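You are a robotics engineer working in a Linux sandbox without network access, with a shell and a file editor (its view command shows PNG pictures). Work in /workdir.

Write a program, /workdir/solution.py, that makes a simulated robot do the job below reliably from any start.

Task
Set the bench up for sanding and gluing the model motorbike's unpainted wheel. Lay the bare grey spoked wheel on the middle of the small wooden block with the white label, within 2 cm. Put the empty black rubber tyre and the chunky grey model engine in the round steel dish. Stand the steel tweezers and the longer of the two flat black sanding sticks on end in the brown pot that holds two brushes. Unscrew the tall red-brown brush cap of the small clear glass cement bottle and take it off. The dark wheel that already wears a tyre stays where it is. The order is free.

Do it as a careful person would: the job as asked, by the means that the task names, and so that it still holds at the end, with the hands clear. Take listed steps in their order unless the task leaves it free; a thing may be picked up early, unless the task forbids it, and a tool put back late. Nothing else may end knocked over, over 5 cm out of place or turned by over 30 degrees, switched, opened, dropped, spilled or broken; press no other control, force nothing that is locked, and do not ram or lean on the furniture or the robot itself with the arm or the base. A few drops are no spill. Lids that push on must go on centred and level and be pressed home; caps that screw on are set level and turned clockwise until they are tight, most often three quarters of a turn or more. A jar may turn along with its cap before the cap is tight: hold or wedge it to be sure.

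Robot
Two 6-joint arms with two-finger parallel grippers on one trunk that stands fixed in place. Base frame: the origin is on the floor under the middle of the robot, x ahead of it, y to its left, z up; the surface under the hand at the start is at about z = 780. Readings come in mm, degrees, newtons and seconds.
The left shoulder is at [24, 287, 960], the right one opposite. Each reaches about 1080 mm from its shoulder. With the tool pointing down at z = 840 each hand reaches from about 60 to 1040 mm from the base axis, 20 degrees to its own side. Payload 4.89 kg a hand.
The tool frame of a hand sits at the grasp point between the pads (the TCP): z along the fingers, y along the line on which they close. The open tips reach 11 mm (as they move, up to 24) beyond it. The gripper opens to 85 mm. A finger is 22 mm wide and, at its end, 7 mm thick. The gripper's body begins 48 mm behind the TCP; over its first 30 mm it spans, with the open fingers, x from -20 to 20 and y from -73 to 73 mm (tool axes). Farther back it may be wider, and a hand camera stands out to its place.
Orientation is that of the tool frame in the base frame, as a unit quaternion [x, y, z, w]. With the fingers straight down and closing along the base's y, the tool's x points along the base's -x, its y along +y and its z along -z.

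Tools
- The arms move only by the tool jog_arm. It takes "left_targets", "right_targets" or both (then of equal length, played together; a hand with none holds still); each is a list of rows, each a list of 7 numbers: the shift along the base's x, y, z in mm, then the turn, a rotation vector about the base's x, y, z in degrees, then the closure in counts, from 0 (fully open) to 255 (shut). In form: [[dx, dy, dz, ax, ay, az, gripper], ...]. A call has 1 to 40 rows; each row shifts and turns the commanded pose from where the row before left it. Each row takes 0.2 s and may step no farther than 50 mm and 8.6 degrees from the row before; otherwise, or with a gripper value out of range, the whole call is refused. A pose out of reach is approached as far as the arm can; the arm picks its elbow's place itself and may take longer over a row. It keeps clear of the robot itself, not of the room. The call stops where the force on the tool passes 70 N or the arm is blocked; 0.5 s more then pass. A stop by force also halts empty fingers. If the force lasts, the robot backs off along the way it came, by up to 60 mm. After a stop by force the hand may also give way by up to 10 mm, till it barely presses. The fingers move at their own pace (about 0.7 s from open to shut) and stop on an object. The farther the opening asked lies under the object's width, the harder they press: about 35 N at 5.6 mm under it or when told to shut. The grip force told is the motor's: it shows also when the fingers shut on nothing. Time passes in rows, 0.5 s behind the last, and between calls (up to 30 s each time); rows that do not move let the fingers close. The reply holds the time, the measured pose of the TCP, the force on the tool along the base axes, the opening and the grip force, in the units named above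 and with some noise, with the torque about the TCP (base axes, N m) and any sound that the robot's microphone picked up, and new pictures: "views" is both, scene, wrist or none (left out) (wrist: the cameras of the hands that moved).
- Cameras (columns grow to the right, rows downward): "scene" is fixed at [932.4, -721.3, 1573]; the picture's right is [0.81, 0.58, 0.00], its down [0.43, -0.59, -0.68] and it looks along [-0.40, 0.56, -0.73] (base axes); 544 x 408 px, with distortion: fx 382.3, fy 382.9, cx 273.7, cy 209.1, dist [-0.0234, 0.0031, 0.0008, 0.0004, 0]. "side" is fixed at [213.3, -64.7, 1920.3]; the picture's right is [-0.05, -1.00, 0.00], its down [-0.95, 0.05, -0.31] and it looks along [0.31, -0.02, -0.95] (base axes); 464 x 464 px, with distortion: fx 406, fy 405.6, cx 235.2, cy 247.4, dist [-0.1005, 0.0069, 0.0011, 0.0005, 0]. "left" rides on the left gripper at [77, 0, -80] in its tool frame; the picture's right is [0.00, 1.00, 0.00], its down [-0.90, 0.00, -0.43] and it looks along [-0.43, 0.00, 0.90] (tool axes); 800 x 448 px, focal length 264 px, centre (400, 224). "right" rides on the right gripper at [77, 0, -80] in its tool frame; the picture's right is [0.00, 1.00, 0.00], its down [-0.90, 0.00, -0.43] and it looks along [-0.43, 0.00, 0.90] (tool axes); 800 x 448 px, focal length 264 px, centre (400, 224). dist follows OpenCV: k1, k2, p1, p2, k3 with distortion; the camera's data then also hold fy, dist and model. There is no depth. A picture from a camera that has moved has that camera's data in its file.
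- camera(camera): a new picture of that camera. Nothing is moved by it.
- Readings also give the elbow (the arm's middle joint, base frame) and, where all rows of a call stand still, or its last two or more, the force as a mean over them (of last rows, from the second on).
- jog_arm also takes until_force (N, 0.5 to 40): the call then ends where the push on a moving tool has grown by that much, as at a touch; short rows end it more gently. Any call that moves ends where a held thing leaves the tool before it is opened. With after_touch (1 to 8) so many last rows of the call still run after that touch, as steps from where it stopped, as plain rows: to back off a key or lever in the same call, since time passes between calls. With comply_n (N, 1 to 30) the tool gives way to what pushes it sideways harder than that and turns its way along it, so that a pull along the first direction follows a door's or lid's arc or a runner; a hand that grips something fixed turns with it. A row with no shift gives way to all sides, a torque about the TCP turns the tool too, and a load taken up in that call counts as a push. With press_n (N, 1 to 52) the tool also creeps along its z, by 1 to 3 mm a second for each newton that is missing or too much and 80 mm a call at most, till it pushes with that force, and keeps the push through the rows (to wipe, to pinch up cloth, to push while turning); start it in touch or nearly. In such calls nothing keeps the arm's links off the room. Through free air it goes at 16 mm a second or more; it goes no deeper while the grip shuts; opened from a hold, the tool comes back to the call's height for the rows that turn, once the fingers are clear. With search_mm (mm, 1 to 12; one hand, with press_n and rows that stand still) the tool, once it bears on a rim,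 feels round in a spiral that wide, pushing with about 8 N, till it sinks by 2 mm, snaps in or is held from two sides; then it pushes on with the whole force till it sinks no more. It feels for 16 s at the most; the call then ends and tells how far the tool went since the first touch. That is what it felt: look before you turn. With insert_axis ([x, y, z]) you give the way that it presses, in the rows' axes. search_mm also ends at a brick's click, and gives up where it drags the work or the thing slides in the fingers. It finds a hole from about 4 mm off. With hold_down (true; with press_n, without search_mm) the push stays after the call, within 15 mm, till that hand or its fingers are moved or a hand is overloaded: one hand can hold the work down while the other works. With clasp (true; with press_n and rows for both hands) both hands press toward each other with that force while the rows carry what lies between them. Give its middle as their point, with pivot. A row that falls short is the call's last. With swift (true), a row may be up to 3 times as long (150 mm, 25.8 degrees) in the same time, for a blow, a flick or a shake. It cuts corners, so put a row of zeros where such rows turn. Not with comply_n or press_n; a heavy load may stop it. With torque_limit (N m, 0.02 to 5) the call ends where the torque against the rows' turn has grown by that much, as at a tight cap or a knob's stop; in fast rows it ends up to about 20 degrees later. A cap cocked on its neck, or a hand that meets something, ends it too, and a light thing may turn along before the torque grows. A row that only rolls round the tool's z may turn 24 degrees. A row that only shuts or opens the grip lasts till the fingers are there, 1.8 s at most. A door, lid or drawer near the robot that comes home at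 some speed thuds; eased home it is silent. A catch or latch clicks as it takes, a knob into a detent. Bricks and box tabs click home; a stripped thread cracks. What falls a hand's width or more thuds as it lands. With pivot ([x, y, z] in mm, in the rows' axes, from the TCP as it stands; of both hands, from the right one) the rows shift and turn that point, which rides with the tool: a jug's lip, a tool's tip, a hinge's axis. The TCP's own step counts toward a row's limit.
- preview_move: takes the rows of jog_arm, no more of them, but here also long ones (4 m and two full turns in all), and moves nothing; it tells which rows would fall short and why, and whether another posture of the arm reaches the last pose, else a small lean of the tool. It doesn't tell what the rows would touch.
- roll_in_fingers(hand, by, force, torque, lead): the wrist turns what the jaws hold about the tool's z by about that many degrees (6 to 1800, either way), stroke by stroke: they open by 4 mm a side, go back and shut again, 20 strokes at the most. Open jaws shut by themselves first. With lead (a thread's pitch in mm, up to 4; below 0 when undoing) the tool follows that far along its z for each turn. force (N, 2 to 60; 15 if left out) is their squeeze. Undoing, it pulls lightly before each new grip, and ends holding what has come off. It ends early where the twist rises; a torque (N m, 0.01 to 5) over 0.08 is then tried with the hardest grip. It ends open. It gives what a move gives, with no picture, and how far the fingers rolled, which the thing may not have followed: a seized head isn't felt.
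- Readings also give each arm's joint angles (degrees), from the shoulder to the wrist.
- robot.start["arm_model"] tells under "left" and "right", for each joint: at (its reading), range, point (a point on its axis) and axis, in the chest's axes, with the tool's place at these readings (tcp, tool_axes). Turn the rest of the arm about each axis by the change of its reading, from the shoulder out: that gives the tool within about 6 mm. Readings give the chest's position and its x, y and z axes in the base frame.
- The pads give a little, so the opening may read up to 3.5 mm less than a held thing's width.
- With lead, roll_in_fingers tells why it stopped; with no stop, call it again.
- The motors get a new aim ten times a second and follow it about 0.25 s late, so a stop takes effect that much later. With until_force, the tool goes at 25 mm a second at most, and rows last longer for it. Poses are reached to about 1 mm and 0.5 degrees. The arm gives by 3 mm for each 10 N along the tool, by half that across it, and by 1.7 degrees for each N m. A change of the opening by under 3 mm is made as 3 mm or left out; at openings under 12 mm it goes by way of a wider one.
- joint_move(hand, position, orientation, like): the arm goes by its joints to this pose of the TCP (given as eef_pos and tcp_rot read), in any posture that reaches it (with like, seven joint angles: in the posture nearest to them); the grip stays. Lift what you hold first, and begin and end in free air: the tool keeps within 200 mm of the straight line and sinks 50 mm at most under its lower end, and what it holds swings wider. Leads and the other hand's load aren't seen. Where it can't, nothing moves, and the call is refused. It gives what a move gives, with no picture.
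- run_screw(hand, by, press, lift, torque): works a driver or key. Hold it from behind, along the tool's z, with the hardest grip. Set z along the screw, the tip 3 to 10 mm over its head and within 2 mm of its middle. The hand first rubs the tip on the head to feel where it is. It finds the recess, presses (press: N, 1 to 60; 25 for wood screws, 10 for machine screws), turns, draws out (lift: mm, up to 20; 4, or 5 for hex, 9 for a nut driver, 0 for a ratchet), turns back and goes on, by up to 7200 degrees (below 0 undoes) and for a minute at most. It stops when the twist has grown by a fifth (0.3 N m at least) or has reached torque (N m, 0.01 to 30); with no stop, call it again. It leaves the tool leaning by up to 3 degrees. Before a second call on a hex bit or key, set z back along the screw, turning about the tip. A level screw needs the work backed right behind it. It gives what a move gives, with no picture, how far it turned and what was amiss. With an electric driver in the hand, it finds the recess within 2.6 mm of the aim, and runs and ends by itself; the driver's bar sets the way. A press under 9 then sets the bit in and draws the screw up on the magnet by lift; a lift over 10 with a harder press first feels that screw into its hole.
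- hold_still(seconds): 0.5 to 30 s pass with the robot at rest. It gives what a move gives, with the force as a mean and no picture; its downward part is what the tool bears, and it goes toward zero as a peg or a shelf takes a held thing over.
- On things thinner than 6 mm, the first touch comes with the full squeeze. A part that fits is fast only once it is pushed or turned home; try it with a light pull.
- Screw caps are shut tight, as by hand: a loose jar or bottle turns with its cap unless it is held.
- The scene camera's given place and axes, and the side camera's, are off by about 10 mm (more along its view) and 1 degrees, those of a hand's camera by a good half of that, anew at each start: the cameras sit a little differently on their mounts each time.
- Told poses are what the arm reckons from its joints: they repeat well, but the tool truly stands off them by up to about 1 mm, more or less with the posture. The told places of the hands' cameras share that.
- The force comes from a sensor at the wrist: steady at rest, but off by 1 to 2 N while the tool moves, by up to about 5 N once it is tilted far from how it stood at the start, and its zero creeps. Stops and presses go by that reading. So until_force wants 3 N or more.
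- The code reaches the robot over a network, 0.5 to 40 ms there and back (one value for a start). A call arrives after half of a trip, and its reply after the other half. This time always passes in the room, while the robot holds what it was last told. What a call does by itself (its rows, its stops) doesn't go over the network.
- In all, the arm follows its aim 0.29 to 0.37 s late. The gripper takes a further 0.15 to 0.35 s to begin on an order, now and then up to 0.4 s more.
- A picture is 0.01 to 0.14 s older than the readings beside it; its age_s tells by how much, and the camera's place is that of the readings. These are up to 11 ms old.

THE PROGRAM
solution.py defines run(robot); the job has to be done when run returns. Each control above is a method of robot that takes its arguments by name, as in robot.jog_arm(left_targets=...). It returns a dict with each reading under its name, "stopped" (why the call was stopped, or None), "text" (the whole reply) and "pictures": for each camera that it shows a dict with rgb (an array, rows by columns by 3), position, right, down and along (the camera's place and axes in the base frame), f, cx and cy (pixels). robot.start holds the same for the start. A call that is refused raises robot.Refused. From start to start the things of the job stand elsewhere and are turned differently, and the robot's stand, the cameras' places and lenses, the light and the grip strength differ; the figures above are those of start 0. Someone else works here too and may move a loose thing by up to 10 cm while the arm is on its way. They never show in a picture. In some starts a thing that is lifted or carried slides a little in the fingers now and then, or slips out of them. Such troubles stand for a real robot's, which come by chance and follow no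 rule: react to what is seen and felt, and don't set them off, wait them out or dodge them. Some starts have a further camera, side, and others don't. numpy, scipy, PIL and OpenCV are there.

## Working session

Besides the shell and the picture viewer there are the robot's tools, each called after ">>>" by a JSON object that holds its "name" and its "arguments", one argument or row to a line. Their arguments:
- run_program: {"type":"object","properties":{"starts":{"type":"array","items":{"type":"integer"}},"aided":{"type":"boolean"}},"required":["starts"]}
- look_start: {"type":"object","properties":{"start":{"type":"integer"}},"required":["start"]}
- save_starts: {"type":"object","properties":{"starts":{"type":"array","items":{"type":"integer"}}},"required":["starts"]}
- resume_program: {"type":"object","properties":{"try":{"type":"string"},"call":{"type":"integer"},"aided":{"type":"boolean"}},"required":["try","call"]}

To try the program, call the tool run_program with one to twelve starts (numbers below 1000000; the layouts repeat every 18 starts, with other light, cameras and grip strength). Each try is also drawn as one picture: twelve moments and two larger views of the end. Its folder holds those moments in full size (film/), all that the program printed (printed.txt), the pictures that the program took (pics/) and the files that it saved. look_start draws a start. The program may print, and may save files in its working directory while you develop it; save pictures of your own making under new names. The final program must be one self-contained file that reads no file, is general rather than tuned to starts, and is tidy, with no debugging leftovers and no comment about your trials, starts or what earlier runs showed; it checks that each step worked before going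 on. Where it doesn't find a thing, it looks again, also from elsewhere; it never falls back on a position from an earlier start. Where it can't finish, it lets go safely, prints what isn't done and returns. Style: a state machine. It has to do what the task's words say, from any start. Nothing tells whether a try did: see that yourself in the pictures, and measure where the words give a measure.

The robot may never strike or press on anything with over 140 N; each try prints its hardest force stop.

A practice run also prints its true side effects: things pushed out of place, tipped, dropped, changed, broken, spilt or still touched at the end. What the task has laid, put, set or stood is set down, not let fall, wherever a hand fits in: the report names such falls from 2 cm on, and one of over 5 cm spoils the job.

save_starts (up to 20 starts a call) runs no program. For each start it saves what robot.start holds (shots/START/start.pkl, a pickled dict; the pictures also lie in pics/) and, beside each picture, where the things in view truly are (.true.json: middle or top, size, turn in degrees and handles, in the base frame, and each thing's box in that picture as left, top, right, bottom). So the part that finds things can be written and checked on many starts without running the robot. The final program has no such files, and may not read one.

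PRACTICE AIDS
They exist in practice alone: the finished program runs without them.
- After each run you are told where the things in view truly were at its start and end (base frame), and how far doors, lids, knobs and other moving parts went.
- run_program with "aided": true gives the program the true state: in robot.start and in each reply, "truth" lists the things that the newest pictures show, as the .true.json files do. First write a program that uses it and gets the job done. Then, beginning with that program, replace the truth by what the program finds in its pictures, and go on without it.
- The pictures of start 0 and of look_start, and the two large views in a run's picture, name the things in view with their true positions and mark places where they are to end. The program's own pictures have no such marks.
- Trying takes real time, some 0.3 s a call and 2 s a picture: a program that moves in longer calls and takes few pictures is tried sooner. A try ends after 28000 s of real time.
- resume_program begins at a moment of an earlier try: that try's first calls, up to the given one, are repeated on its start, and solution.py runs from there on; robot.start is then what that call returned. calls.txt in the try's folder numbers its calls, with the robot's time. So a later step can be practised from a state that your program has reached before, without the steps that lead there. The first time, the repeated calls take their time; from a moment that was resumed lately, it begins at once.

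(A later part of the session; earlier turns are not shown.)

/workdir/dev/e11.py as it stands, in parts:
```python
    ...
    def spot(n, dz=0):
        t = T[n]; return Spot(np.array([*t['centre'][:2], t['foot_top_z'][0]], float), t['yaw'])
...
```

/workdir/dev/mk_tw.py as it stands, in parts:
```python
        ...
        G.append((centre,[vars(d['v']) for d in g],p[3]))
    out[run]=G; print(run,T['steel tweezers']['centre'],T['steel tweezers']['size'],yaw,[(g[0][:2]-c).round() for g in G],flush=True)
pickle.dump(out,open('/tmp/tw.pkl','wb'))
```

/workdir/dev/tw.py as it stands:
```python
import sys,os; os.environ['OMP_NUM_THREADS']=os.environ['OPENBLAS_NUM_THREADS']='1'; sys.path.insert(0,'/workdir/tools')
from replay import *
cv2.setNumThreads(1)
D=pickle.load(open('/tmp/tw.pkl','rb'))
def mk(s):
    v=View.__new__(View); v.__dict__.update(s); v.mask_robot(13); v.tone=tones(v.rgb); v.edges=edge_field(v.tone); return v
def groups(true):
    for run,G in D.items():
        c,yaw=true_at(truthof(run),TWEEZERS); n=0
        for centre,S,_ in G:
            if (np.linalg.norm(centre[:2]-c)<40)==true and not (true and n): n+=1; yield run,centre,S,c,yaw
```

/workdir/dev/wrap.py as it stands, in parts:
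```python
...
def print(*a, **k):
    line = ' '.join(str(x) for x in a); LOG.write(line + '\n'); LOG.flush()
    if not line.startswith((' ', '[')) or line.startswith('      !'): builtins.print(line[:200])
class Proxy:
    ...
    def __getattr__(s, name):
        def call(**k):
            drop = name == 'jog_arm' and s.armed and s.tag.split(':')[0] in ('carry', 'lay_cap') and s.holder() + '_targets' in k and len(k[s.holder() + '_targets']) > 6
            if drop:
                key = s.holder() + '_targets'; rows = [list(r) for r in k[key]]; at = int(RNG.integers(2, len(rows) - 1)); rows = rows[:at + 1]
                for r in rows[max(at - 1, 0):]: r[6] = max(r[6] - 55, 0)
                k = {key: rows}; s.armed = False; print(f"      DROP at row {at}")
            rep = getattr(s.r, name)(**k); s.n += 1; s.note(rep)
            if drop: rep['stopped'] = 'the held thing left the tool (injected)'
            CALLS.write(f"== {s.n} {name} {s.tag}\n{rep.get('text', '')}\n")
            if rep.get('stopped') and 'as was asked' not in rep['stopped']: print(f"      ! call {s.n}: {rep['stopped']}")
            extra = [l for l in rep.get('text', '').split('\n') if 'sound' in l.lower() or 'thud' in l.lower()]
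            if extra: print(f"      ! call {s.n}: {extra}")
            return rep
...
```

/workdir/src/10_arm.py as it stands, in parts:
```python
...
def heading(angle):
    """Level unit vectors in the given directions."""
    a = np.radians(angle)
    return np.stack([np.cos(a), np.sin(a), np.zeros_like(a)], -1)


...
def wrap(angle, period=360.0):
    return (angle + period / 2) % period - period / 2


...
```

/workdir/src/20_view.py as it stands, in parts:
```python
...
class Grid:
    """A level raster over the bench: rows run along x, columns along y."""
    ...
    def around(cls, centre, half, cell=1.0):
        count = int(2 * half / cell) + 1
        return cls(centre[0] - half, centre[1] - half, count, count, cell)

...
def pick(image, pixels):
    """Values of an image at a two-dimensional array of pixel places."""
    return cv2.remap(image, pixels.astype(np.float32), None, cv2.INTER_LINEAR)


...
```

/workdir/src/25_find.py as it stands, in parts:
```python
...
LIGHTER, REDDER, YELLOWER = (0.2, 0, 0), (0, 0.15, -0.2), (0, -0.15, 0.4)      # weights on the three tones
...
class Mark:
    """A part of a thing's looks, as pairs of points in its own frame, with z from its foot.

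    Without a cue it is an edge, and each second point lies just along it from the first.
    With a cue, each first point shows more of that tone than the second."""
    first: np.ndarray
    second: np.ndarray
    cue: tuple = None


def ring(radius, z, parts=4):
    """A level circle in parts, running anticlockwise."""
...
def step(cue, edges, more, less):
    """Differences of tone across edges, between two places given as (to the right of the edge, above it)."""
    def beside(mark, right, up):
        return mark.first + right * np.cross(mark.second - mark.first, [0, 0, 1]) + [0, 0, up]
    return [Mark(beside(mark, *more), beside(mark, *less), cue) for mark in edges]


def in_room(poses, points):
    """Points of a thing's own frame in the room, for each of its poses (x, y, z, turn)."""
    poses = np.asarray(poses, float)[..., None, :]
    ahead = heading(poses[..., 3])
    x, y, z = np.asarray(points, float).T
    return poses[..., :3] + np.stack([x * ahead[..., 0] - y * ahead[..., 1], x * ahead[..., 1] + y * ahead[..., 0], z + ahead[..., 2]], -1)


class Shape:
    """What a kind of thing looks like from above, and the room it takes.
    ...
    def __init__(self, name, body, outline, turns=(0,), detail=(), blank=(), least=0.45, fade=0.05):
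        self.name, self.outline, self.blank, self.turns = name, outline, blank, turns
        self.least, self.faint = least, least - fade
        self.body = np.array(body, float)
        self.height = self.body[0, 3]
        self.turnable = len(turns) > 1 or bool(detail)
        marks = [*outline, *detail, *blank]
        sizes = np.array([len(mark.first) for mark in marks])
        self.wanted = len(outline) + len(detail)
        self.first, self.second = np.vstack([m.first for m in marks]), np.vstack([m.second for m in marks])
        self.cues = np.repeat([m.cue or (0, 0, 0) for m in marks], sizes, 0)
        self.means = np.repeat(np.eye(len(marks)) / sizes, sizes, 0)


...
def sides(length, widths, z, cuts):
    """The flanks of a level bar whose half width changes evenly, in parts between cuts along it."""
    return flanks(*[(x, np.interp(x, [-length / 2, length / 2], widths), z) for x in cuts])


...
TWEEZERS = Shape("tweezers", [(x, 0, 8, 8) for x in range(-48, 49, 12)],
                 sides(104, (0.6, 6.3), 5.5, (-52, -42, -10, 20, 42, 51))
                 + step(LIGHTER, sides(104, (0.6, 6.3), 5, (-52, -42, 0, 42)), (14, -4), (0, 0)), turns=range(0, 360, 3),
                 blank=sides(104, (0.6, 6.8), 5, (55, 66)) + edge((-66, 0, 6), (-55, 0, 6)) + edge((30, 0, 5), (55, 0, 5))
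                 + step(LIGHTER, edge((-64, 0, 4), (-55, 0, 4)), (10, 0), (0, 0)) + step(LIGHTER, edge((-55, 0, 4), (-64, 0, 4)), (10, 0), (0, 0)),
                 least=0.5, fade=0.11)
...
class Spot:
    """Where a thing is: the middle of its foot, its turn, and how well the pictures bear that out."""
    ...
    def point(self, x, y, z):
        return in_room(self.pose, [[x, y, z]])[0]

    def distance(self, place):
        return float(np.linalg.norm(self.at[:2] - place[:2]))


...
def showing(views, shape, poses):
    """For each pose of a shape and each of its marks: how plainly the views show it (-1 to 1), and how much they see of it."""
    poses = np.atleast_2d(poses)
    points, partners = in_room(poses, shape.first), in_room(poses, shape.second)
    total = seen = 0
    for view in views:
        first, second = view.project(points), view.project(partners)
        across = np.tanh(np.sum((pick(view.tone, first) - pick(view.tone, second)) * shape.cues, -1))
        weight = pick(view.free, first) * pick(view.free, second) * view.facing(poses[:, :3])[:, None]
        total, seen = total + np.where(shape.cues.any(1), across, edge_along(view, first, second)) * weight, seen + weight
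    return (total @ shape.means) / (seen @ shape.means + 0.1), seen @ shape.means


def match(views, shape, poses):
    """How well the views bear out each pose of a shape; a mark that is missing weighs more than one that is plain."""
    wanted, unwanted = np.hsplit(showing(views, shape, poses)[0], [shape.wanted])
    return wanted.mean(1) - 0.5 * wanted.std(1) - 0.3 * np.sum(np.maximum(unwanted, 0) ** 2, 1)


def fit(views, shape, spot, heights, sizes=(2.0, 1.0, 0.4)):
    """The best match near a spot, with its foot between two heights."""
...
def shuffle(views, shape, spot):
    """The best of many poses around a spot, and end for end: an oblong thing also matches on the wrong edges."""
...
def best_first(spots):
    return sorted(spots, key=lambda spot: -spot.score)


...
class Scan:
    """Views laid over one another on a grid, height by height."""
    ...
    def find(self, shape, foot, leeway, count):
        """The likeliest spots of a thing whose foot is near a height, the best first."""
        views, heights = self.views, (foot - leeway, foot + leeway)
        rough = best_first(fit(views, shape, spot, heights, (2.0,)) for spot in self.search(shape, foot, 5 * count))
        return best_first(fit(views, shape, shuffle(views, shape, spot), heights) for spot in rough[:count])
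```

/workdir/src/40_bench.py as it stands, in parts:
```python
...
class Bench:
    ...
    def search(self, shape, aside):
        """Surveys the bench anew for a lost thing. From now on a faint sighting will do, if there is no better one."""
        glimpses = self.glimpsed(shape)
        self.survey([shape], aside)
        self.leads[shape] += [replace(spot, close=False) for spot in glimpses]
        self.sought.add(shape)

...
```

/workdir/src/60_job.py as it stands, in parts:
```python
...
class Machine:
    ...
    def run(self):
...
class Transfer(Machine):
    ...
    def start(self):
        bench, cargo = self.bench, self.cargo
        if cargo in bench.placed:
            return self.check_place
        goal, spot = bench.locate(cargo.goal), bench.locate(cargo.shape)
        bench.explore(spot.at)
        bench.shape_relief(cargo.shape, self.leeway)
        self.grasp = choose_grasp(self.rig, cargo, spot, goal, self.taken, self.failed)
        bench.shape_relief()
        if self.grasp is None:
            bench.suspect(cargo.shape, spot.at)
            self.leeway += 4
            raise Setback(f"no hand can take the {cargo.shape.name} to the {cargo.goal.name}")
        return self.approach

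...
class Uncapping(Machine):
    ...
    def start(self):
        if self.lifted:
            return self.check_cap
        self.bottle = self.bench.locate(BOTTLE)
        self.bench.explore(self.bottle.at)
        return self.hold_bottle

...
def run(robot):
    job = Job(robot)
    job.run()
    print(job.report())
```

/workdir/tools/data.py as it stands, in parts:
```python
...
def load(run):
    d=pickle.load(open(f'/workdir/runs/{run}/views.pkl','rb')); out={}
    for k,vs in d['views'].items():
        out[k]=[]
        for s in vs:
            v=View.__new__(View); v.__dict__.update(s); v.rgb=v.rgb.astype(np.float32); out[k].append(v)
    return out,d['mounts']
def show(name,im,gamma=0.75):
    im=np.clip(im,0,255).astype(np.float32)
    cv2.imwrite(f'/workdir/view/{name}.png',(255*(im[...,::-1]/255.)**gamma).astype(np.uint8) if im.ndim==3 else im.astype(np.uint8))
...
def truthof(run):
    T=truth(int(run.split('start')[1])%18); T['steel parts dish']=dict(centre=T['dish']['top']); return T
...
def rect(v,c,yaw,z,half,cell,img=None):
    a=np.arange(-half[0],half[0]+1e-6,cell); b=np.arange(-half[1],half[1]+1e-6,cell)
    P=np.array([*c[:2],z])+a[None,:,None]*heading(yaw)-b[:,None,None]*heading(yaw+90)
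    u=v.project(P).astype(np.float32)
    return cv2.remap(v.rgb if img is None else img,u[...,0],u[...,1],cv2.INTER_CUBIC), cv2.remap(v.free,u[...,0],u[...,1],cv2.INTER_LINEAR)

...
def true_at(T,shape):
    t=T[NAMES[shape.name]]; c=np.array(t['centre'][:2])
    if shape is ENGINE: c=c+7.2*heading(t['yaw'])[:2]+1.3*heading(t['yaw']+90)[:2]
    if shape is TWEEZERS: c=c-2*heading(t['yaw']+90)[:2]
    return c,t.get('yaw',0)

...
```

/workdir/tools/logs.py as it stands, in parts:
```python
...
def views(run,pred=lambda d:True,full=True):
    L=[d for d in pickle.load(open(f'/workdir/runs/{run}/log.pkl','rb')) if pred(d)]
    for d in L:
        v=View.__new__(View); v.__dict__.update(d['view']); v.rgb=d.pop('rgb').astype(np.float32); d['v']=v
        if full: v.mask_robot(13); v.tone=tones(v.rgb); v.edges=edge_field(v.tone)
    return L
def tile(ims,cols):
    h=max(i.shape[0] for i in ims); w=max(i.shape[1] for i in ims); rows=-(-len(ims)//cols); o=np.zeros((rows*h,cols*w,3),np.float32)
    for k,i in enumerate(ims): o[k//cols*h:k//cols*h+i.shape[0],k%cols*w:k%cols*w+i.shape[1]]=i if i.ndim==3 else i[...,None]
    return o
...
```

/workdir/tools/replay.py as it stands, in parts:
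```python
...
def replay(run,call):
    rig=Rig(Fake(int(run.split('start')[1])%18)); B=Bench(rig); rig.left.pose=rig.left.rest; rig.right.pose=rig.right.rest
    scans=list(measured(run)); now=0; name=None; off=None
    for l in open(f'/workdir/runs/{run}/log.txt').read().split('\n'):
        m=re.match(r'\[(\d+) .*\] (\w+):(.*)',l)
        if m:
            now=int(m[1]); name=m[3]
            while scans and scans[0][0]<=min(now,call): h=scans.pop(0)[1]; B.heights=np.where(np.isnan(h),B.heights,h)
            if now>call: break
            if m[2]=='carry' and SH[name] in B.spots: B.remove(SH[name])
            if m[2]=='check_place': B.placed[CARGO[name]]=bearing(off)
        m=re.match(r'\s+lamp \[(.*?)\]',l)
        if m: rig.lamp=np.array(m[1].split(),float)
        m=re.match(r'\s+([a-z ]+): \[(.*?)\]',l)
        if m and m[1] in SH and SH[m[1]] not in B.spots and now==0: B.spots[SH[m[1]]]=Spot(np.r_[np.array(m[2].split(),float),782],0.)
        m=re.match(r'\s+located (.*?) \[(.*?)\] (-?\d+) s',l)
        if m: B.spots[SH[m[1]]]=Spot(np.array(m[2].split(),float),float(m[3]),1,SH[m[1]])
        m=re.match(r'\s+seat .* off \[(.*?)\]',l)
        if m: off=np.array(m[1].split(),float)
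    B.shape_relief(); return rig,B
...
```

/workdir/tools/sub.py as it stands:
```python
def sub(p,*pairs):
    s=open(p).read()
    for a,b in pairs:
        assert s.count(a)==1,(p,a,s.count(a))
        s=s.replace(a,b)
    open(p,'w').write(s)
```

View /workdir/view/a.png

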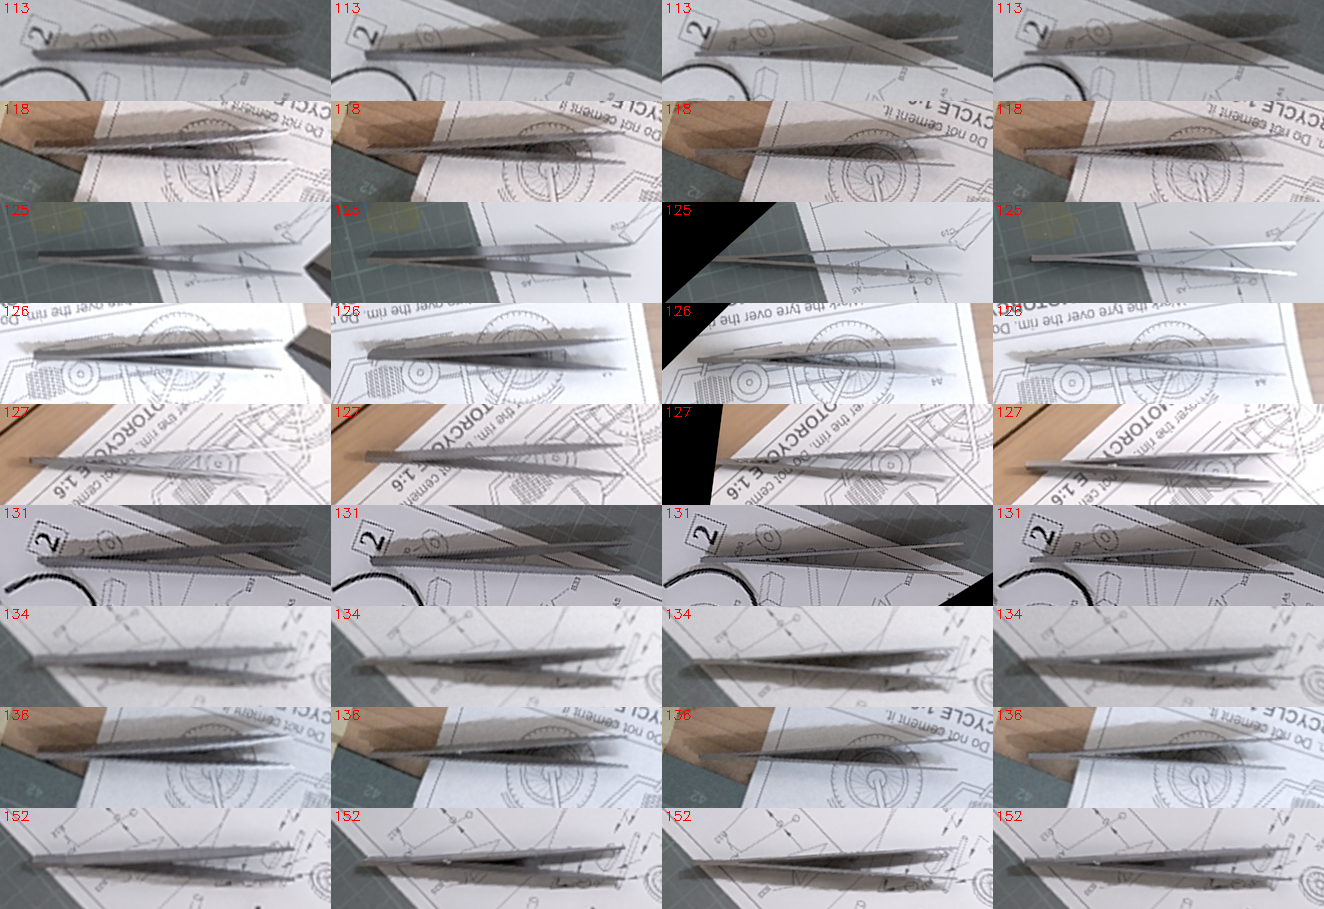

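```bash
cd /workdir/dev && cat > mk_tw2.py <<'EOF'
"""All close looks (of anything) before the tweezers were taken: false candidates come from these."""
from tw import *
import multiprocessing as mp, glob
def one(run):
    txt=open(f'/workdir/runs/{run}/log.txt').read(); m=re.search(r'\[(\d+) [^\]]*\] take:tweezers',txt); end=int(m[1]) if m else 1e9
    if run.endswith('152'): end=600
    L=views(run,lambda d:d['tag'].startswith(('start:','check_place','check_cap')),False); groups=[]
    for d in L:
        g=groups[-1] if groups else []
        if g and len(g)<4 and abs(d['pose'][3]-g[0]['pose'][3])<.1 and d['call']-g[-1]['call']<4: g.append(d)
        else: groups.append([d])
    T=truthof(run); c,yaw=true_at(T,TWEEZERS); out=[]; done=[]
    for g in groups:
        if len(g)<4 or (g[0]['call']>end and 'injected' in txt): continue
        eye=np.mean([d['v'].eye for d in g],0); p=g[0]['pose']; centre=eye+heading(p[3])*(eye[2]-790)*np.tan(np.radians(p[4]+13))
        if any(np.linalg.norm(centre[:2]-h[:2])<40 for h in done): continue
        done.append(centre)
        for d in g: d['v'].rgb=d['v'].rgb.astype(np.uint8)
        S=[dict(vars(d['v'])) for d in g]; V=[mk(s) for s in S]
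        F=[f for f in Scan(V,Grid.around(centre,161.5,1.5)).find(TWEEZERS,782,4,5) if f.distance(centre)<85 and f.distance(c)>30 and f.score>0.34]
        if F: out.append((run,centre,S,[(f.pose,f.score) for f in F]))
    print(run,[[round(s,2) for _,s in o[3]] for o in out],flush=True)
    return out
runs=[r for r in D if D[r] and int(r[:3]) in (24,25,29,31,32,33)]
with mp.Pool(2) as p: res=p.map(one,runs,1)
pickle.dump([o for r in res for o in r],open('/tmp/tw_false.pkl','wb'))
EOF
time python3 mk_tw2.py | cut -c1-200
```

```text
024_start110 [[0.37, 0.35], [0.41], [0.4, 0.39], [0.41], [0.46, 0.43]]
024_start111 [[0.41], [0.4], [0.4], [0.47, 0.42]]
024_start112 [[0.37], [0.5, 0.36, 0.35], [0.39]]
025_start113 [[0.46, 0.44], [0.37], [0.4], [0.43, 0.43], [0.46, 0.43], [0.37]]
025_start114 [[0.39], [0.41], [0.41, 0.39, 0.35], [0.4], [0.41, 0.34], [0.45, 0.43, 0.36], [0.38]]
025_start115 [[0.39], [0.47, 0.34]]
029_start124 [[0.47, 0.39], [0.41], [0.36]]
029_start125 [[0.42, 0.37, 0.35], [0.34], [0.4, 0.36], [0.44, 0.41, 0.41], [0.4]]
031_start130 [[0.41], [0.42], [0.45, 0.43, 0.37]]
029_start126 [[0.39], [0.42, 0.39], [0.38]]
031_start131 [[0.49, 0.43, 0.35], [0.38], [0.39], [0.41, 0.39], [0.48, 0.45], [0.52, 0.41]]
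031_start132 [[0.38], [0.4], [0.4], [0.4], [0.48, 0.4, 0.37, 0.35], [0.35]]
032_start133 [[0.36], [0.38], [0.4], [0.45, 0.39], [0.36]]
032_start134 [[0.47, 0.42, 0.4], [0.4], [0.4, 0.36, 0.35], [0.44, 0.41, 0.34]]
032_start135 [[0.46, 0.41, 0.37], [0.44], [0.44], [0.37]]
033_start136 [[0.38], [0.37, 0.35], [0.52], [0.42, 0.41, 0.37], [0.5, 0.42], [0.36]]
033_start151 [[0.38], [0.46, 0.37], [0.37]]
033_start152 [[0.46, 0.43, 0.36], [0.34, 0.34], [0.4], [0.44, 0.41, 0.36], [0.47, 0.46, 0.42, 0.4], [0.37, 0.37, 0.35], [0.51, 0.44], [0.36], [0.44, 0.34], [0.41], [0.44]]
real	2m39.665s
user	4m39.388s
sys	0m6.068s
```

```bash
cd /workdir/dev && cat > v_tw3.py <<'EOF'
from tw import *
N=pickle.load(open('/tmp/tw_false.pkl','rb'))
C=sorted([(s,pose,run,S) for run,_,S,F in N for pose,s in F],key=lambda c:-c[0]); ims=[]
for s,pose,run,S in C[:40]:
    V=[mk(x) for x in S]; R=[]
    for v in V: v.rgb=v.rgb.astype(np.float32); R.append(rect(v,pose[:2],pose[3],pose[2]+5,(66,20),0.4))
    im=max(R,key=lambda r:r[1].mean())[0]; cv2.putText(im,f"{run[9:]} {s:.2f} z{pose[2]:.0f}",(2,12),0,0.45,(255,0,0)); ims.append(im)
show('a',tile(ims,4),0.7)
EOF
python3 v_tw3.py
```

```text
(no output)
```

View /workdir/view/a.png

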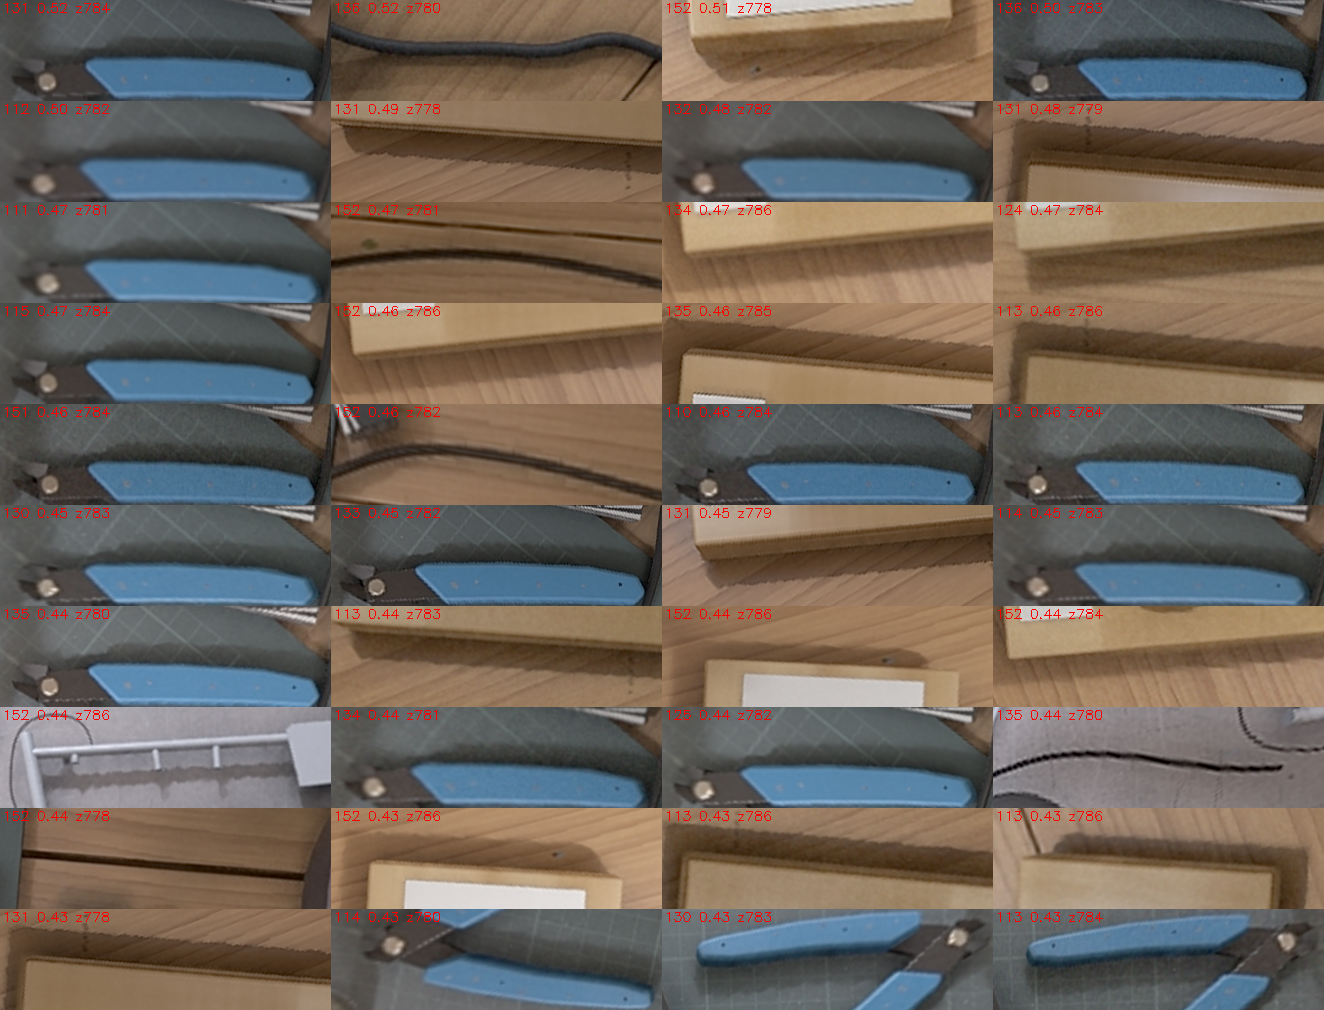

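```bash
cd /workdir/dev && cat > t_tw4.py <<'EOF'
from tw import *
N=pickle.load(open('/tmp/tw_false.pkl','rb'))
np.set_printoptions(precision=2,linewidth=250)
P=[(run,[mk(s) for s in S],c,yaw) for run,_,S,c,yaw in groups(True)]
print('fit from truth')
rows=[]
for run,V,c,yaw in P:
    f=fit(V,TWEEZERS,shuffle(V,TWEEZERS,Spot(np.r_[c,783],yaw)),(778,786)); d=(f.at[:2]-c)@np.array([heading(yaw)[:2],heading(yaw+90)[:2]]).T
    m=showing(V,TWEEZERS,f.pose)[0][0]; rows.append(m); print(run[9:],f"{f.score:.2f}",d.round(1),f"z{f.at[2]:.1f} a{wrap(f.turn-yaw):.1f}",m)
print('true mean',np.mean(rows,0)); print('true min ',np.min(rows,0))
C=sorted([(s,pose,run,S) for run,_,S,F in N for pose,s in F],key=lambda c:-c[0])[:40]
rows=[showing([mk(x) for x in S],TWEEZERS,pose)[0][0] for s,pose,run,S in C]
for r,c in list(zip(rows,C))[:12]: print(c[2][9:],round(c[0],2),r)
print('false mean',np.mean(rows,0))
EOF
python3 t_tw4.py
```

```text
fit from truth
110 0.74 [ 0.8 -0.4] z783.6 a0.6 [ 0.79  0.5   0.67  0.66  0.9   0.77  0.84  0.74  0.76  0.78  0.89  0.97  0.82  0.97  0.96  0.97  0.05 -0.11 -0.03  0.1   0.14  0.05]
111 0.73 [ 1. -1.] z785.1 a0.0 [ 0.63  0.78  0.69  0.76  0.74  0.74  0.81  0.78  0.9   0.75  0.96  0.81  0.95  0.83  0.97  0.97  0.01 -0.01  0.02  0.29  0.18  0.12]
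112 0.78 [ 1.4 -1.5] z784.5 a0.0 [ 0.95  0.67  0.96  0.62  0.99  0.76  1.    0.69  0.77  0.66  0.97  0.97  0.95  0.97  0.97  0.97  0.22 -0.07  0.    0.08 -0.16 -0.11]
113 0.57 [ 1.  -1.1] z784.8 a1.0 [ 0.38  0.53  0.7   0.58  0.87  0.6   0.74  0.75  0.54  0.47  0.95  0.97  0.73  0.96  0.96  0.58  0.21 -0.03 -0.    0.3   0.02 -0.2 ]
114 0.71 [ 2.  -1.1] z782.7 a0.5 [ 0.73  0.62  0.73  0.62  0.86  0.69  0.97  0.62  0.95  0.83  0.87  0.97  0.84  0.97  0.93  0.97 -0.    0.28  0.06  0.17  0.24 -0.09]
115 0.80 [1.4 0. ] z781.5 a0.0 [ 0.66  0.91  0.71  0.89  0.78  1.    0.67  1.06  0.8   0.8   0.96  0.91  0.97  0.87  0.97  0.91 -0.11  0.08 -0.19  0.13 -0.01 -0.13]
118 0.52 [0.6 1.1] z779.4 a-1.5 [ 0.72  0.28  0.74  0.26  0.81  0.35  0.9   0.62  0.81  0.75  0.64  0.96  0.84  0.9   0.95  0.96  0.04 -0.06  0.23 -0.   -0.75  0.49]
119 0.72 [-3.4 -1.5] z779.4 a0.3 [ 0.68  0.5   0.75  0.87  0.54  0.88  0.72  0.92  0.66  0.77  0.93  0.94  0.97  0.96  0.97  0.88  0.06  0.08 -0.06  0.06  0.16 -0.12]
120 0.73 [-0.4 -2.1] z783.0 a0.0 [ 0.88  0.61  0.83  0.68  1.01  0.68  1.01  0.57  0.87  0.69  0.97  0.97  0.58  0.97  0.97  0.97 -0.16  0.16 -0.2   0.04  0.15  0.07]
121 0.68 [-0.4  0. ] z784.5 a-0.8 [ 0.75  0.82  0.91  0.4   0.96  0.35  0.99  0.79  0.65  0.65  0.86  0.96  0.97  0.93  0.96  0.96  0.13 -0.    0.    0.08  0.29 -0.16]
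122 0.67 [-0. -3.] z778.0 a0.7 [ 0.68  0.51  0.71  0.69  0.84  0.62  0.79  0.69  0.77  0.79  0.69  0.58  0.78  0.84  0.91  0.94 -0.08  0.14  0.05  0.04  0.12 -0.38]
123 0.67 [ 2.  -2.6] z784.2 a-0.5 [ 0.64  0.62  0.76  0.7   0.86  0.66  0.94  0.83  0.78  0.8   0.6   0.89  0.87  0.97  0.89  0.97  0.09  0.    0.05  0.44  0.16 -0.49]
124 0.66 [0.4 0. ] z781.5 a-0.3 [ 0.7   0.83  0.57  0.79  0.52  0.9   0.4   0.94  0.61  0.72  0.97  0.91  0.97  0.9   0.97  0.96  0.29  0.16 -0.01  0.12 -0.1   0.04]
125 0.52 [-2.  -1.4] z783.0 a-1.5 [ 0.56  0.49  0.75  0.43  0.55  0.35  0.61  0.7   0.66  0.73  0.53  0.56  0.37  0.73  0.85  0.64  0.01 -0.    0.08  0.02  0.14 -0.02]
126 0.65 [ 1.  -2.9] z778.8 a0.0 [ 0.89  0.29  0.82  0.53  0.87  0.54  0.83  0.88  0.42  0.75  0.92  0.97  0.89  0.97  0.8   0.94 -0.46 -0.34  0.21  0.01  0.09 -0.14]
127 0.62 [-4.4 -4.1] z779.4 a0.5 [ 0.42  0.48  0.59  0.62  0.59  0.65  0.73  0.68  0.64  0.58  0.96  0.8   0.93  0.86  0.96  0.88 -0.02 -0.07  0.05 -0.09  0.12 -0.35]
128 0.79 [0.8 0.4] z782.7 a0.3 [ 0.85  0.7   0.75  0.57  1.1   0.72  1.05  0.86  0.79  0.79  0.92  0.97  0.85  0.97  0.97  0.97  0.1  -0.1  -0.01  0.14 -0.04 -0.08]
129 0.70 [ 0.6 -0.9] z783.9 a-0.3 [ 0.55  0.7   0.67  0.79  0.85  0.68  0.88  0.78  0.93  0.82  0.63  0.88  0.88  0.93  0.95  0.97  0.   -0.01 -0.01  0.35  0.14  0.11]
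130 0.78 [ 1.6 -1.5] z784.5 a0.0 [ 0.95  0.68  0.9   0.69  0.93  0.82  0.99  0.62  0.77  0.67  0.93  0.97  0.89  0.97  0.96  0.97  0.22  0.01  0.    0.08 -0.18 -0.09]
131 0.59 [ 3.  -1.5] z784.5 a0.0 [ 0.25  0.54  0.78  0.64  0.9   0.77  0.82  0.74  0.73  0.68  0.97  0.96  0.82  0.96  0.96  0.44  0.26  0.01  0.01  0.35 -0.28 -0.15]
132 0.70 [-0.4 -0. ] z781.5 a0.3 [ 0.8   0.67  0.8   0.63  0.94  0.59  1.02  0.45  0.91  0.88  0.82  0.97  0.8   0.97  0.93  0.97 -0.    0.28  0.08  0.14  0.22 -0.05]
133 0.77 [-1.  -1.5] z783.0 a-0.3 [ 0.58  0.88  0.62  0.94  0.64  1.02  0.66  0.93  0.93  0.88  0.97  0.93  0.97  0.93  0.97  0.97 -0.14  0.15 -0.24  0.19  0.05 -0.15]
134 0.53 [-5. -3.] z780.0 a-175.7 [ 0.54  0.68  0.79  0.65  0.8   0.44  0.91  0.45  0.69 -0.01  0.97  0.74  0.97  0.95  0.91  0.52  0.01 -0.03 -0.01  0.11  0.33 -0.09]
135 0.77 [ 0.4 -1.9] z783.6 a0.0 [ 1.04  0.67  0.96  0.57  1.06  0.7   0.99  0.91  0.68  0.79  0.91  0.97  0.81  0.97  0.82  0.95 -0.11 -0.05 -0.45  0.02  0.11  0.21]
136 0.40 [-3.4  1.3] z783.0 a174.0 [ 0.68  0.76  0.32  0.88  0.33  0.93  0.2   0.43  0.35  0.4  -0.1   0.55  0.87  0.89  0.79  0.61 -0.19 -0.03  0.06  0.19 -0.29 -0.03]
151 0.80 [0.4 0.8] z781.2 a0.0 [ 0.69  0.86  0.71  0.84  0.74  1.    0.75  1.05  0.85  0.83  0.97  0.86  0.97  0.81  0.97  0.88 -0.14  0.1  -0.18  0.12 -0.12 -0.19]
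152 0.51 [-4.6 -1.9] z784.5 a0.0 [ 0.27  0.52  0.46  0.76  0.6   0.64  0.52  0.76  0.55  0.87  0.52  0.97  0.81  0.93  0.97  0.95 -0.08 -0.14  0.03  0.4   0.01  0.31]
true mean [ 0.68  0.63  0.73  0.67  0.8   0.7   0.8   0.75  0.73  0.71  0.82  0.89  0.86  0.92  0.93  0.88  0.01  0.01 -0.02  0.14  0.03 -0.06]
true min  [ 0.25  0.28  0.32  0.26  0.33  0.35  0.2   0.43  0.35 -0.01 -0.1   0.55  0.37  0.73  0.79  0.44 -0.46 -0.34 -0.45 -0.09 -0.75 -0.49]
131 0.52 [ 0.51  0.46  0.68  0.58  1.04  0.47  1.01  0.45  0.91  0.35  0.79  0.79  0.86  0.87  0.72  0.75 -0.15  0.03  0.03  0.42 -0.87  0.31]
136 0.52 [ 0.7   0.63  0.63  0.73  0.53  0.59  0.39  0.6   0.25  0.76  0.86  0.97  0.97  0.95  0.95  0.81  0.06  0.1   0.06  0.53 -0.44  0.06]
152 0.51 [ 0.42  0.36  0.27  0.47  0.28  0.55  0.64  0.76  0.55  0.46  0.93  0.81  0.97  0.97  0.89  0.97  0.12 -0.26  0.1   0.16  0.03 -0.13]
136 0.5 [ 0.42  0.38  0.54  0.56  0.9   0.49  0.94  0.4   0.8   0.26  0.83  0.78  0.87  0.85  0.8   0.7  -0.17 -0.   -0.04  0.31 -0.85  0.26]
112 0.5 [ 0.45  0.5   0.71  0.61  0.94  0.42  0.89  0.44  0.87  0.28  0.65  0.76  0.78  0.81  0.42  0.65 -0.05  0.1  -0.06  0.32 -0.88  0.18]
131 0.49 [ 0.72  0.33  0.73  0.26  0.72  0.43  0.55  0.57  0.42  0.55  0.86  0.97  0.87  0.96  0.92  0.72  0.33  0.05  0.1   0.32  0.04 -0.13]
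132 0.48 [ 0.51  0.41  0.73  0.6   0.97  0.47  0.93  0.47  0.83  0.18  0.62  0.78  0.78  0.8   0.52  0.57 -0.07  0.05 -0.09  0.37 -0.9   0.15]
131 0.48 [ 0.47  0.4   0.61  0.29  0.76  0.38  0.71  0.65  0.6   0.31  0.91  0.96  0.92  0.97  0.97  0.81  0.27  0.15 -0.31  0.35 -0.22  0.15]
111 0.47 [ 0.41  0.39  0.72  0.59  0.9   0.44  0.89  0.39  0.83  0.11  0.72  0.78  0.82  0.8   0.66  0.45 -0.02  0.12 -0.07  0.31 -0.78  0.07]
152 0.47 [ 0.66  0.42  0.8   0.44  0.75  0.25  0.79  0.81  0.57  0.65  0.87  0.58  0.95  0.41  0.94  0.4   0.22  0.23  0.3   0.05 -0.19  0.17]
134 0.47 [ 0.62  0.79  0.12  0.81  0.14  0.68  0.38  0.55  0.39  0.37  0.73  0.84  0.96  0.93  0.85  0.95  0.04  0.2  -0.13  0.11  0.15  0.14]
124 0.47 [ 0.6   0.82  0.23  0.84  0.15  0.69  0.43  0.42  0.63  0.4   0.71  0.78  0.95  0.88  0.93  0.96  0.32  0.25  0.12  0.12 -0.17  0.03]
false mean [ 0.55  0.5   0.59  0.56  0.69  0.46  0.75  0.45  0.58  0.32  0.69  0.79  0.81  0.81  0.76  0.65  0.03  0.08 -0.05  0.24 -0.4   0.13]
```

```bash
cd /workdir/dev && cat > v_tw5.py <<'EOF'
"""Across-profiles of the true tweezers in each view, to see which lines are the same in all views."""
from tw import *
ims=[]
for run,centre,S,c,yaw in groups(True):
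    if run[9:] not in sys.argv[1:]: continue
    z0=truthof(run)['steel tweezers']['centre'][2]-4.5
    for z in (0,4.5,9):
        R=[]
        for s in S:
            v=mk(s); v.rgb=v.rgb.astype(np.float32); R.append(rect(v,c,yaw,z0+z,(62,16),0.28))
        im=sum(r[0]*r[1][...,None] for r in R)/(sum(r[1] for r in R)[...,None]+1e-6); cv2.putText(im,f"{run[9:]} z{z}",(2,12),0,0.45,(255,0,0)); ims.append(im)
show('a',tile(ims,3),0.7)
EOF
python3 v_tw5.py 110 113 118 125 126 127 134 136 152
```

```text
(no output)
```

View /workdir/view/a.png

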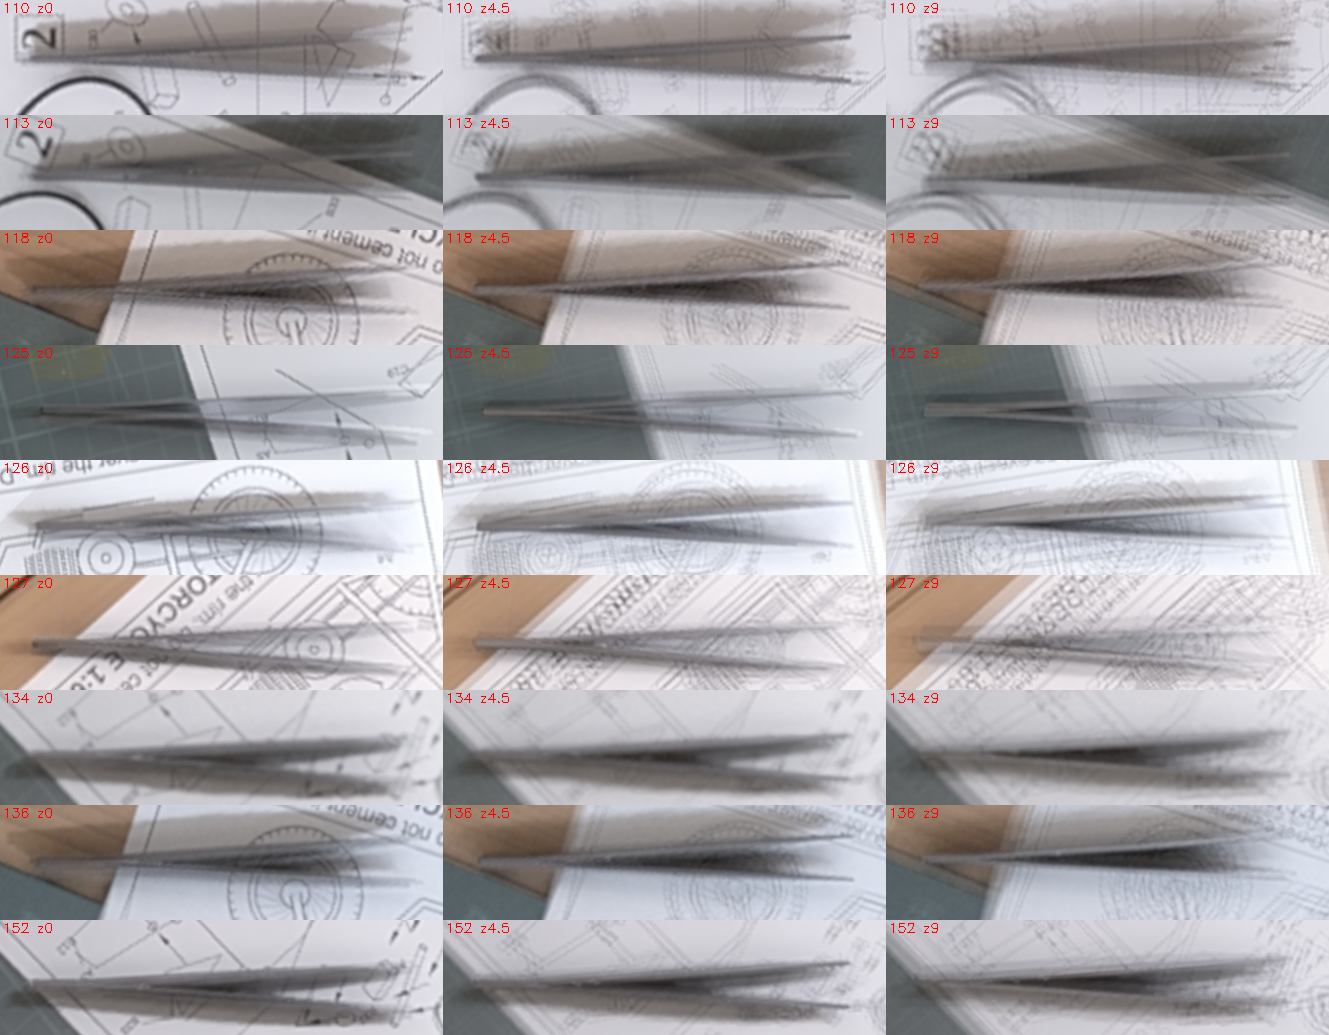

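```bash
cd /workdir && python3 - <<'EOF'
import sys; sys.path.insert(0,'tools')
from sub import sub
sub('src/25_find.py',
('''    With a cue, each first point shows more of that tone than the second."""
    first: np.ndarray
    second: np.ndarray
    cue: tuple = None
''','''    With a cue, each first point shows more of that tone than the second.
    If it is thin, each first point differs in that tone alike from the second and from the second's mirror image."""
    first: np.ndarray
    second: np.ndarray
    cue: tuple = None
    thin: bool = False
'''),
('''def in_room(poses, points):''','''def wires(cue, edges, beside):
    """Thin lines along edges, darker or lighter than what lies a little to both sides of them."""
    return [replace(mark, thin=True) for mark in step(cue, edges, (0, 0), (beside, 0))]


def in_room(poses, points):'''),
("""        self.means = np.repeat""","""        self.thin = np.repeat([m.thin for m in marks], sizes)
        self.means = np.repeat"""),
("""        across = np.tanh(np.sum((pick(view.tone, first) - pick(view.tone, second)) * shape.cues, -1))
""","""        tone = pick(view.tone, first)
        across = np.tanh(np.sum((tone - pick(view.tone, second)) * shape.cues, -1))
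        if shape.thin.any():
            across *= np.where(shape.thin, np.tanh(np.sum((tone - pick(view.tone, 2 * first - second)) * shape.cues, -1)), 1)
"""))
EOF
cd dev && cat > t_tw6.py <<'EOF'
from tw import *
import multiprocessing as mp
N=pickle.load(open('/tmp/tw_false.pkl','rb'))
np.set_printoptions(precision=2,linewidth=250)
P=[(run,[mk(s) for s in S],c,yaw) for run,_,S,c,yaw in groups(True)]
N=sorted(N,key=lambda n:-n[3][0][1])[:50]; N=[(run,[mk(s) for s in S],F) for run,_,S,F in N]
for _,V,*_ in P+N:
    for v in V: del v.rgb
def thorough(V,sh,spot):
    best=[]
    for flip in (0,180):
        tries=np.array([[*spot.point(x,y,z),spot.turn+t+flip] for x,y,z,t in itertools.product((-4,0,4),np.arange(-4.5,5,1.5),(-3,0,3),np.arange(-4.5,5,1.5))]); tries[:,2]=np.clip(tries[:,2],778,786)
        for k in np.argsort(-match(V,sh,tries))[:2]: best.append(fit(V,sh,Spot(tries[k,:3],tries[k,3]),(778,786)))
    return best_first(best)[0]
def model(z=5.5,line=(),gain=0.4,d=2.5,zl=4.5,w=6.0,cuts=(-52,-42,-10,20,42,51),steps=(-52,-42,0,42),extra=(),blank=()):
    return Shape("tweezers",TWEEZERS.body,sides(104,(0.6,6.3),z,cuts)+(step(LIGHTER,sides(104,(0.6,6.3),5,steps),(14,-4),(0,0)) if steps else []),turns=TWEEZERS.turns,
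      detail=(wires((gain,0,0),sides(104,(0.4,w),zl,line),d) if line else [])+list(extra),blank=list(TWEEZERS.blank)+list(blank))
def ev(name):
    sh=eval(name); tr=[]; er=[]; M=[]
    for run,V,c,yaw in P:
        f=thorough(V,sh,Spot(np.r_[c,782],yaw)); tr.append(f.score); er.append([*((f.at[:2]-c)@np.array([heading(yaw)[:2],heading(yaw+90)[:2]]).T),f.at[2]-truthof(run)['steel tweezers']['centre'][2]+4.5,wrap(f.turn-yaw)]); M.append(showing(V,sh,f.pose)[0][0])
    fa=[thorough(V,sh,Spot(F[0][0][:3],F[0][0][3])) for run,V,F in N]; FM=[showing(n[1],sh,f.pose)[0][0] for n,f in zip(N,fa)]; fs=np.array([f.score for f in fa]); tr=np.array(tr); er=np.array(er); o=np.argsort(tr)
    return f"{name}\n true mean {tr.mean():.2f} low {[(P[k][0][9:],round(float(tr[k]),2)) for k in o[:6]]}\n false mean {fs.mean():.2f} top {[(N[k][0][9:],round(float(fs[k]),2)) for k in np.argsort(-fs)[:5]]} GAP {tr.min()-fs.max():.2f} {np.sort(tr)[:5].mean()-np.sort(fs)[-5:].mean():.2f}\n err mean {er[:,:3].mean(0)} sd {er[:,:3].std(0)} flips {(abs(er[:,3])>20).sum()}"+(f"\n T {np.mean(M,0)}\n F {np.mean(FM,0)}" if os.environ.get('M') else '')
with mp.Pool(2) as p:
    for r in p.imap(ev,sys.argv[1:]): print(r,flush=True)
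EOF
time M=1 python3 t_tw6.py "model()" "model(line=(20,36,51))" "model(line=(30,40,50),gain=0.8)" "model(z=4.5,line=(30,40,50),gain=0.8,d=2)"
```

```text
model()
 true mean 0.68 low [('152', 0.51), ('134', 0.53), ('136', 0.53), ('118', 0.53), ('125', 0.54), ('113', 0.57)]
 false mean 0.45 top [('131', 0.52), ('136', 0.52), ('152', 0.51), ('136', 0.5), ('112', 0.5)] GAP -0.01 0.02
 err mean [-0.11 -1.2  -0.77] sd [2.08 1.34 1.96] flips 1
 T [ 0.68  0.64  0.74  0.66  0.81  0.69  0.82  0.76  0.75  0.71  0.83  0.9   0.86  0.92  0.94  0.9   0.01  0.01 -0.02  0.13  0.01 -0.03]
 F [ 0.64  0.55  0.64  0.59  0.72  0.39  0.77  0.4   0.62  0.35  0.68  0.75  0.69  0.75  0.79  0.51  0.    0.1  -0.01  0.2  -0.39  0.1 ]
model(line=(20,36,51))
 true mean 0.57 low [('113', 0.34), ('118', 0.37), ('136', 0.41), ('152', 0.43), ('131', 0.43), ('134', 0.44)]
 false mean 0.29 top [('110', 0.43), ('135', 0.41), ('130', 0.4), ('110', 0.4), ('130', 0.4)] GAP -0.09 -0.01
 err mean [ 0.18 -1.   -1.12] sd [2.77 1.74 1.52] flips 0
 T [ 0.59  0.58  0.72  0.65  0.75  0.66  0.69  0.67  0.63  0.6   0.85  0.91  0.88  0.92  0.96  0.92  0.36  0.46  0.64  0.7   0.    0.01 -0.04  0.1   0.03 -0.  ]
 F [ 0.58  0.51  0.59  0.59  0.67  0.39  0.68  0.31  0.47  0.22  0.63  0.74  0.7   0.73  0.88  0.37  0.46 -0.1   0.43  0.12 -0.    0.08  0.01  0.2  -0.39 -0.  ]
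Still running in the background as job /tmp/bash_jobs.1000/bf48b3dceae1 (pid 6775).bash:  6779 Killed                     M=1 python3 t_tw6.py "model()" "model(line=(20,36,51))" "model(line=(30,40,50),gain=0.8)" "model(z=4.5,line=(30,40,50),gain=0.8,d=2)"

real	11m57.896s
user	0m27.348s
sys	0m5.850s
```

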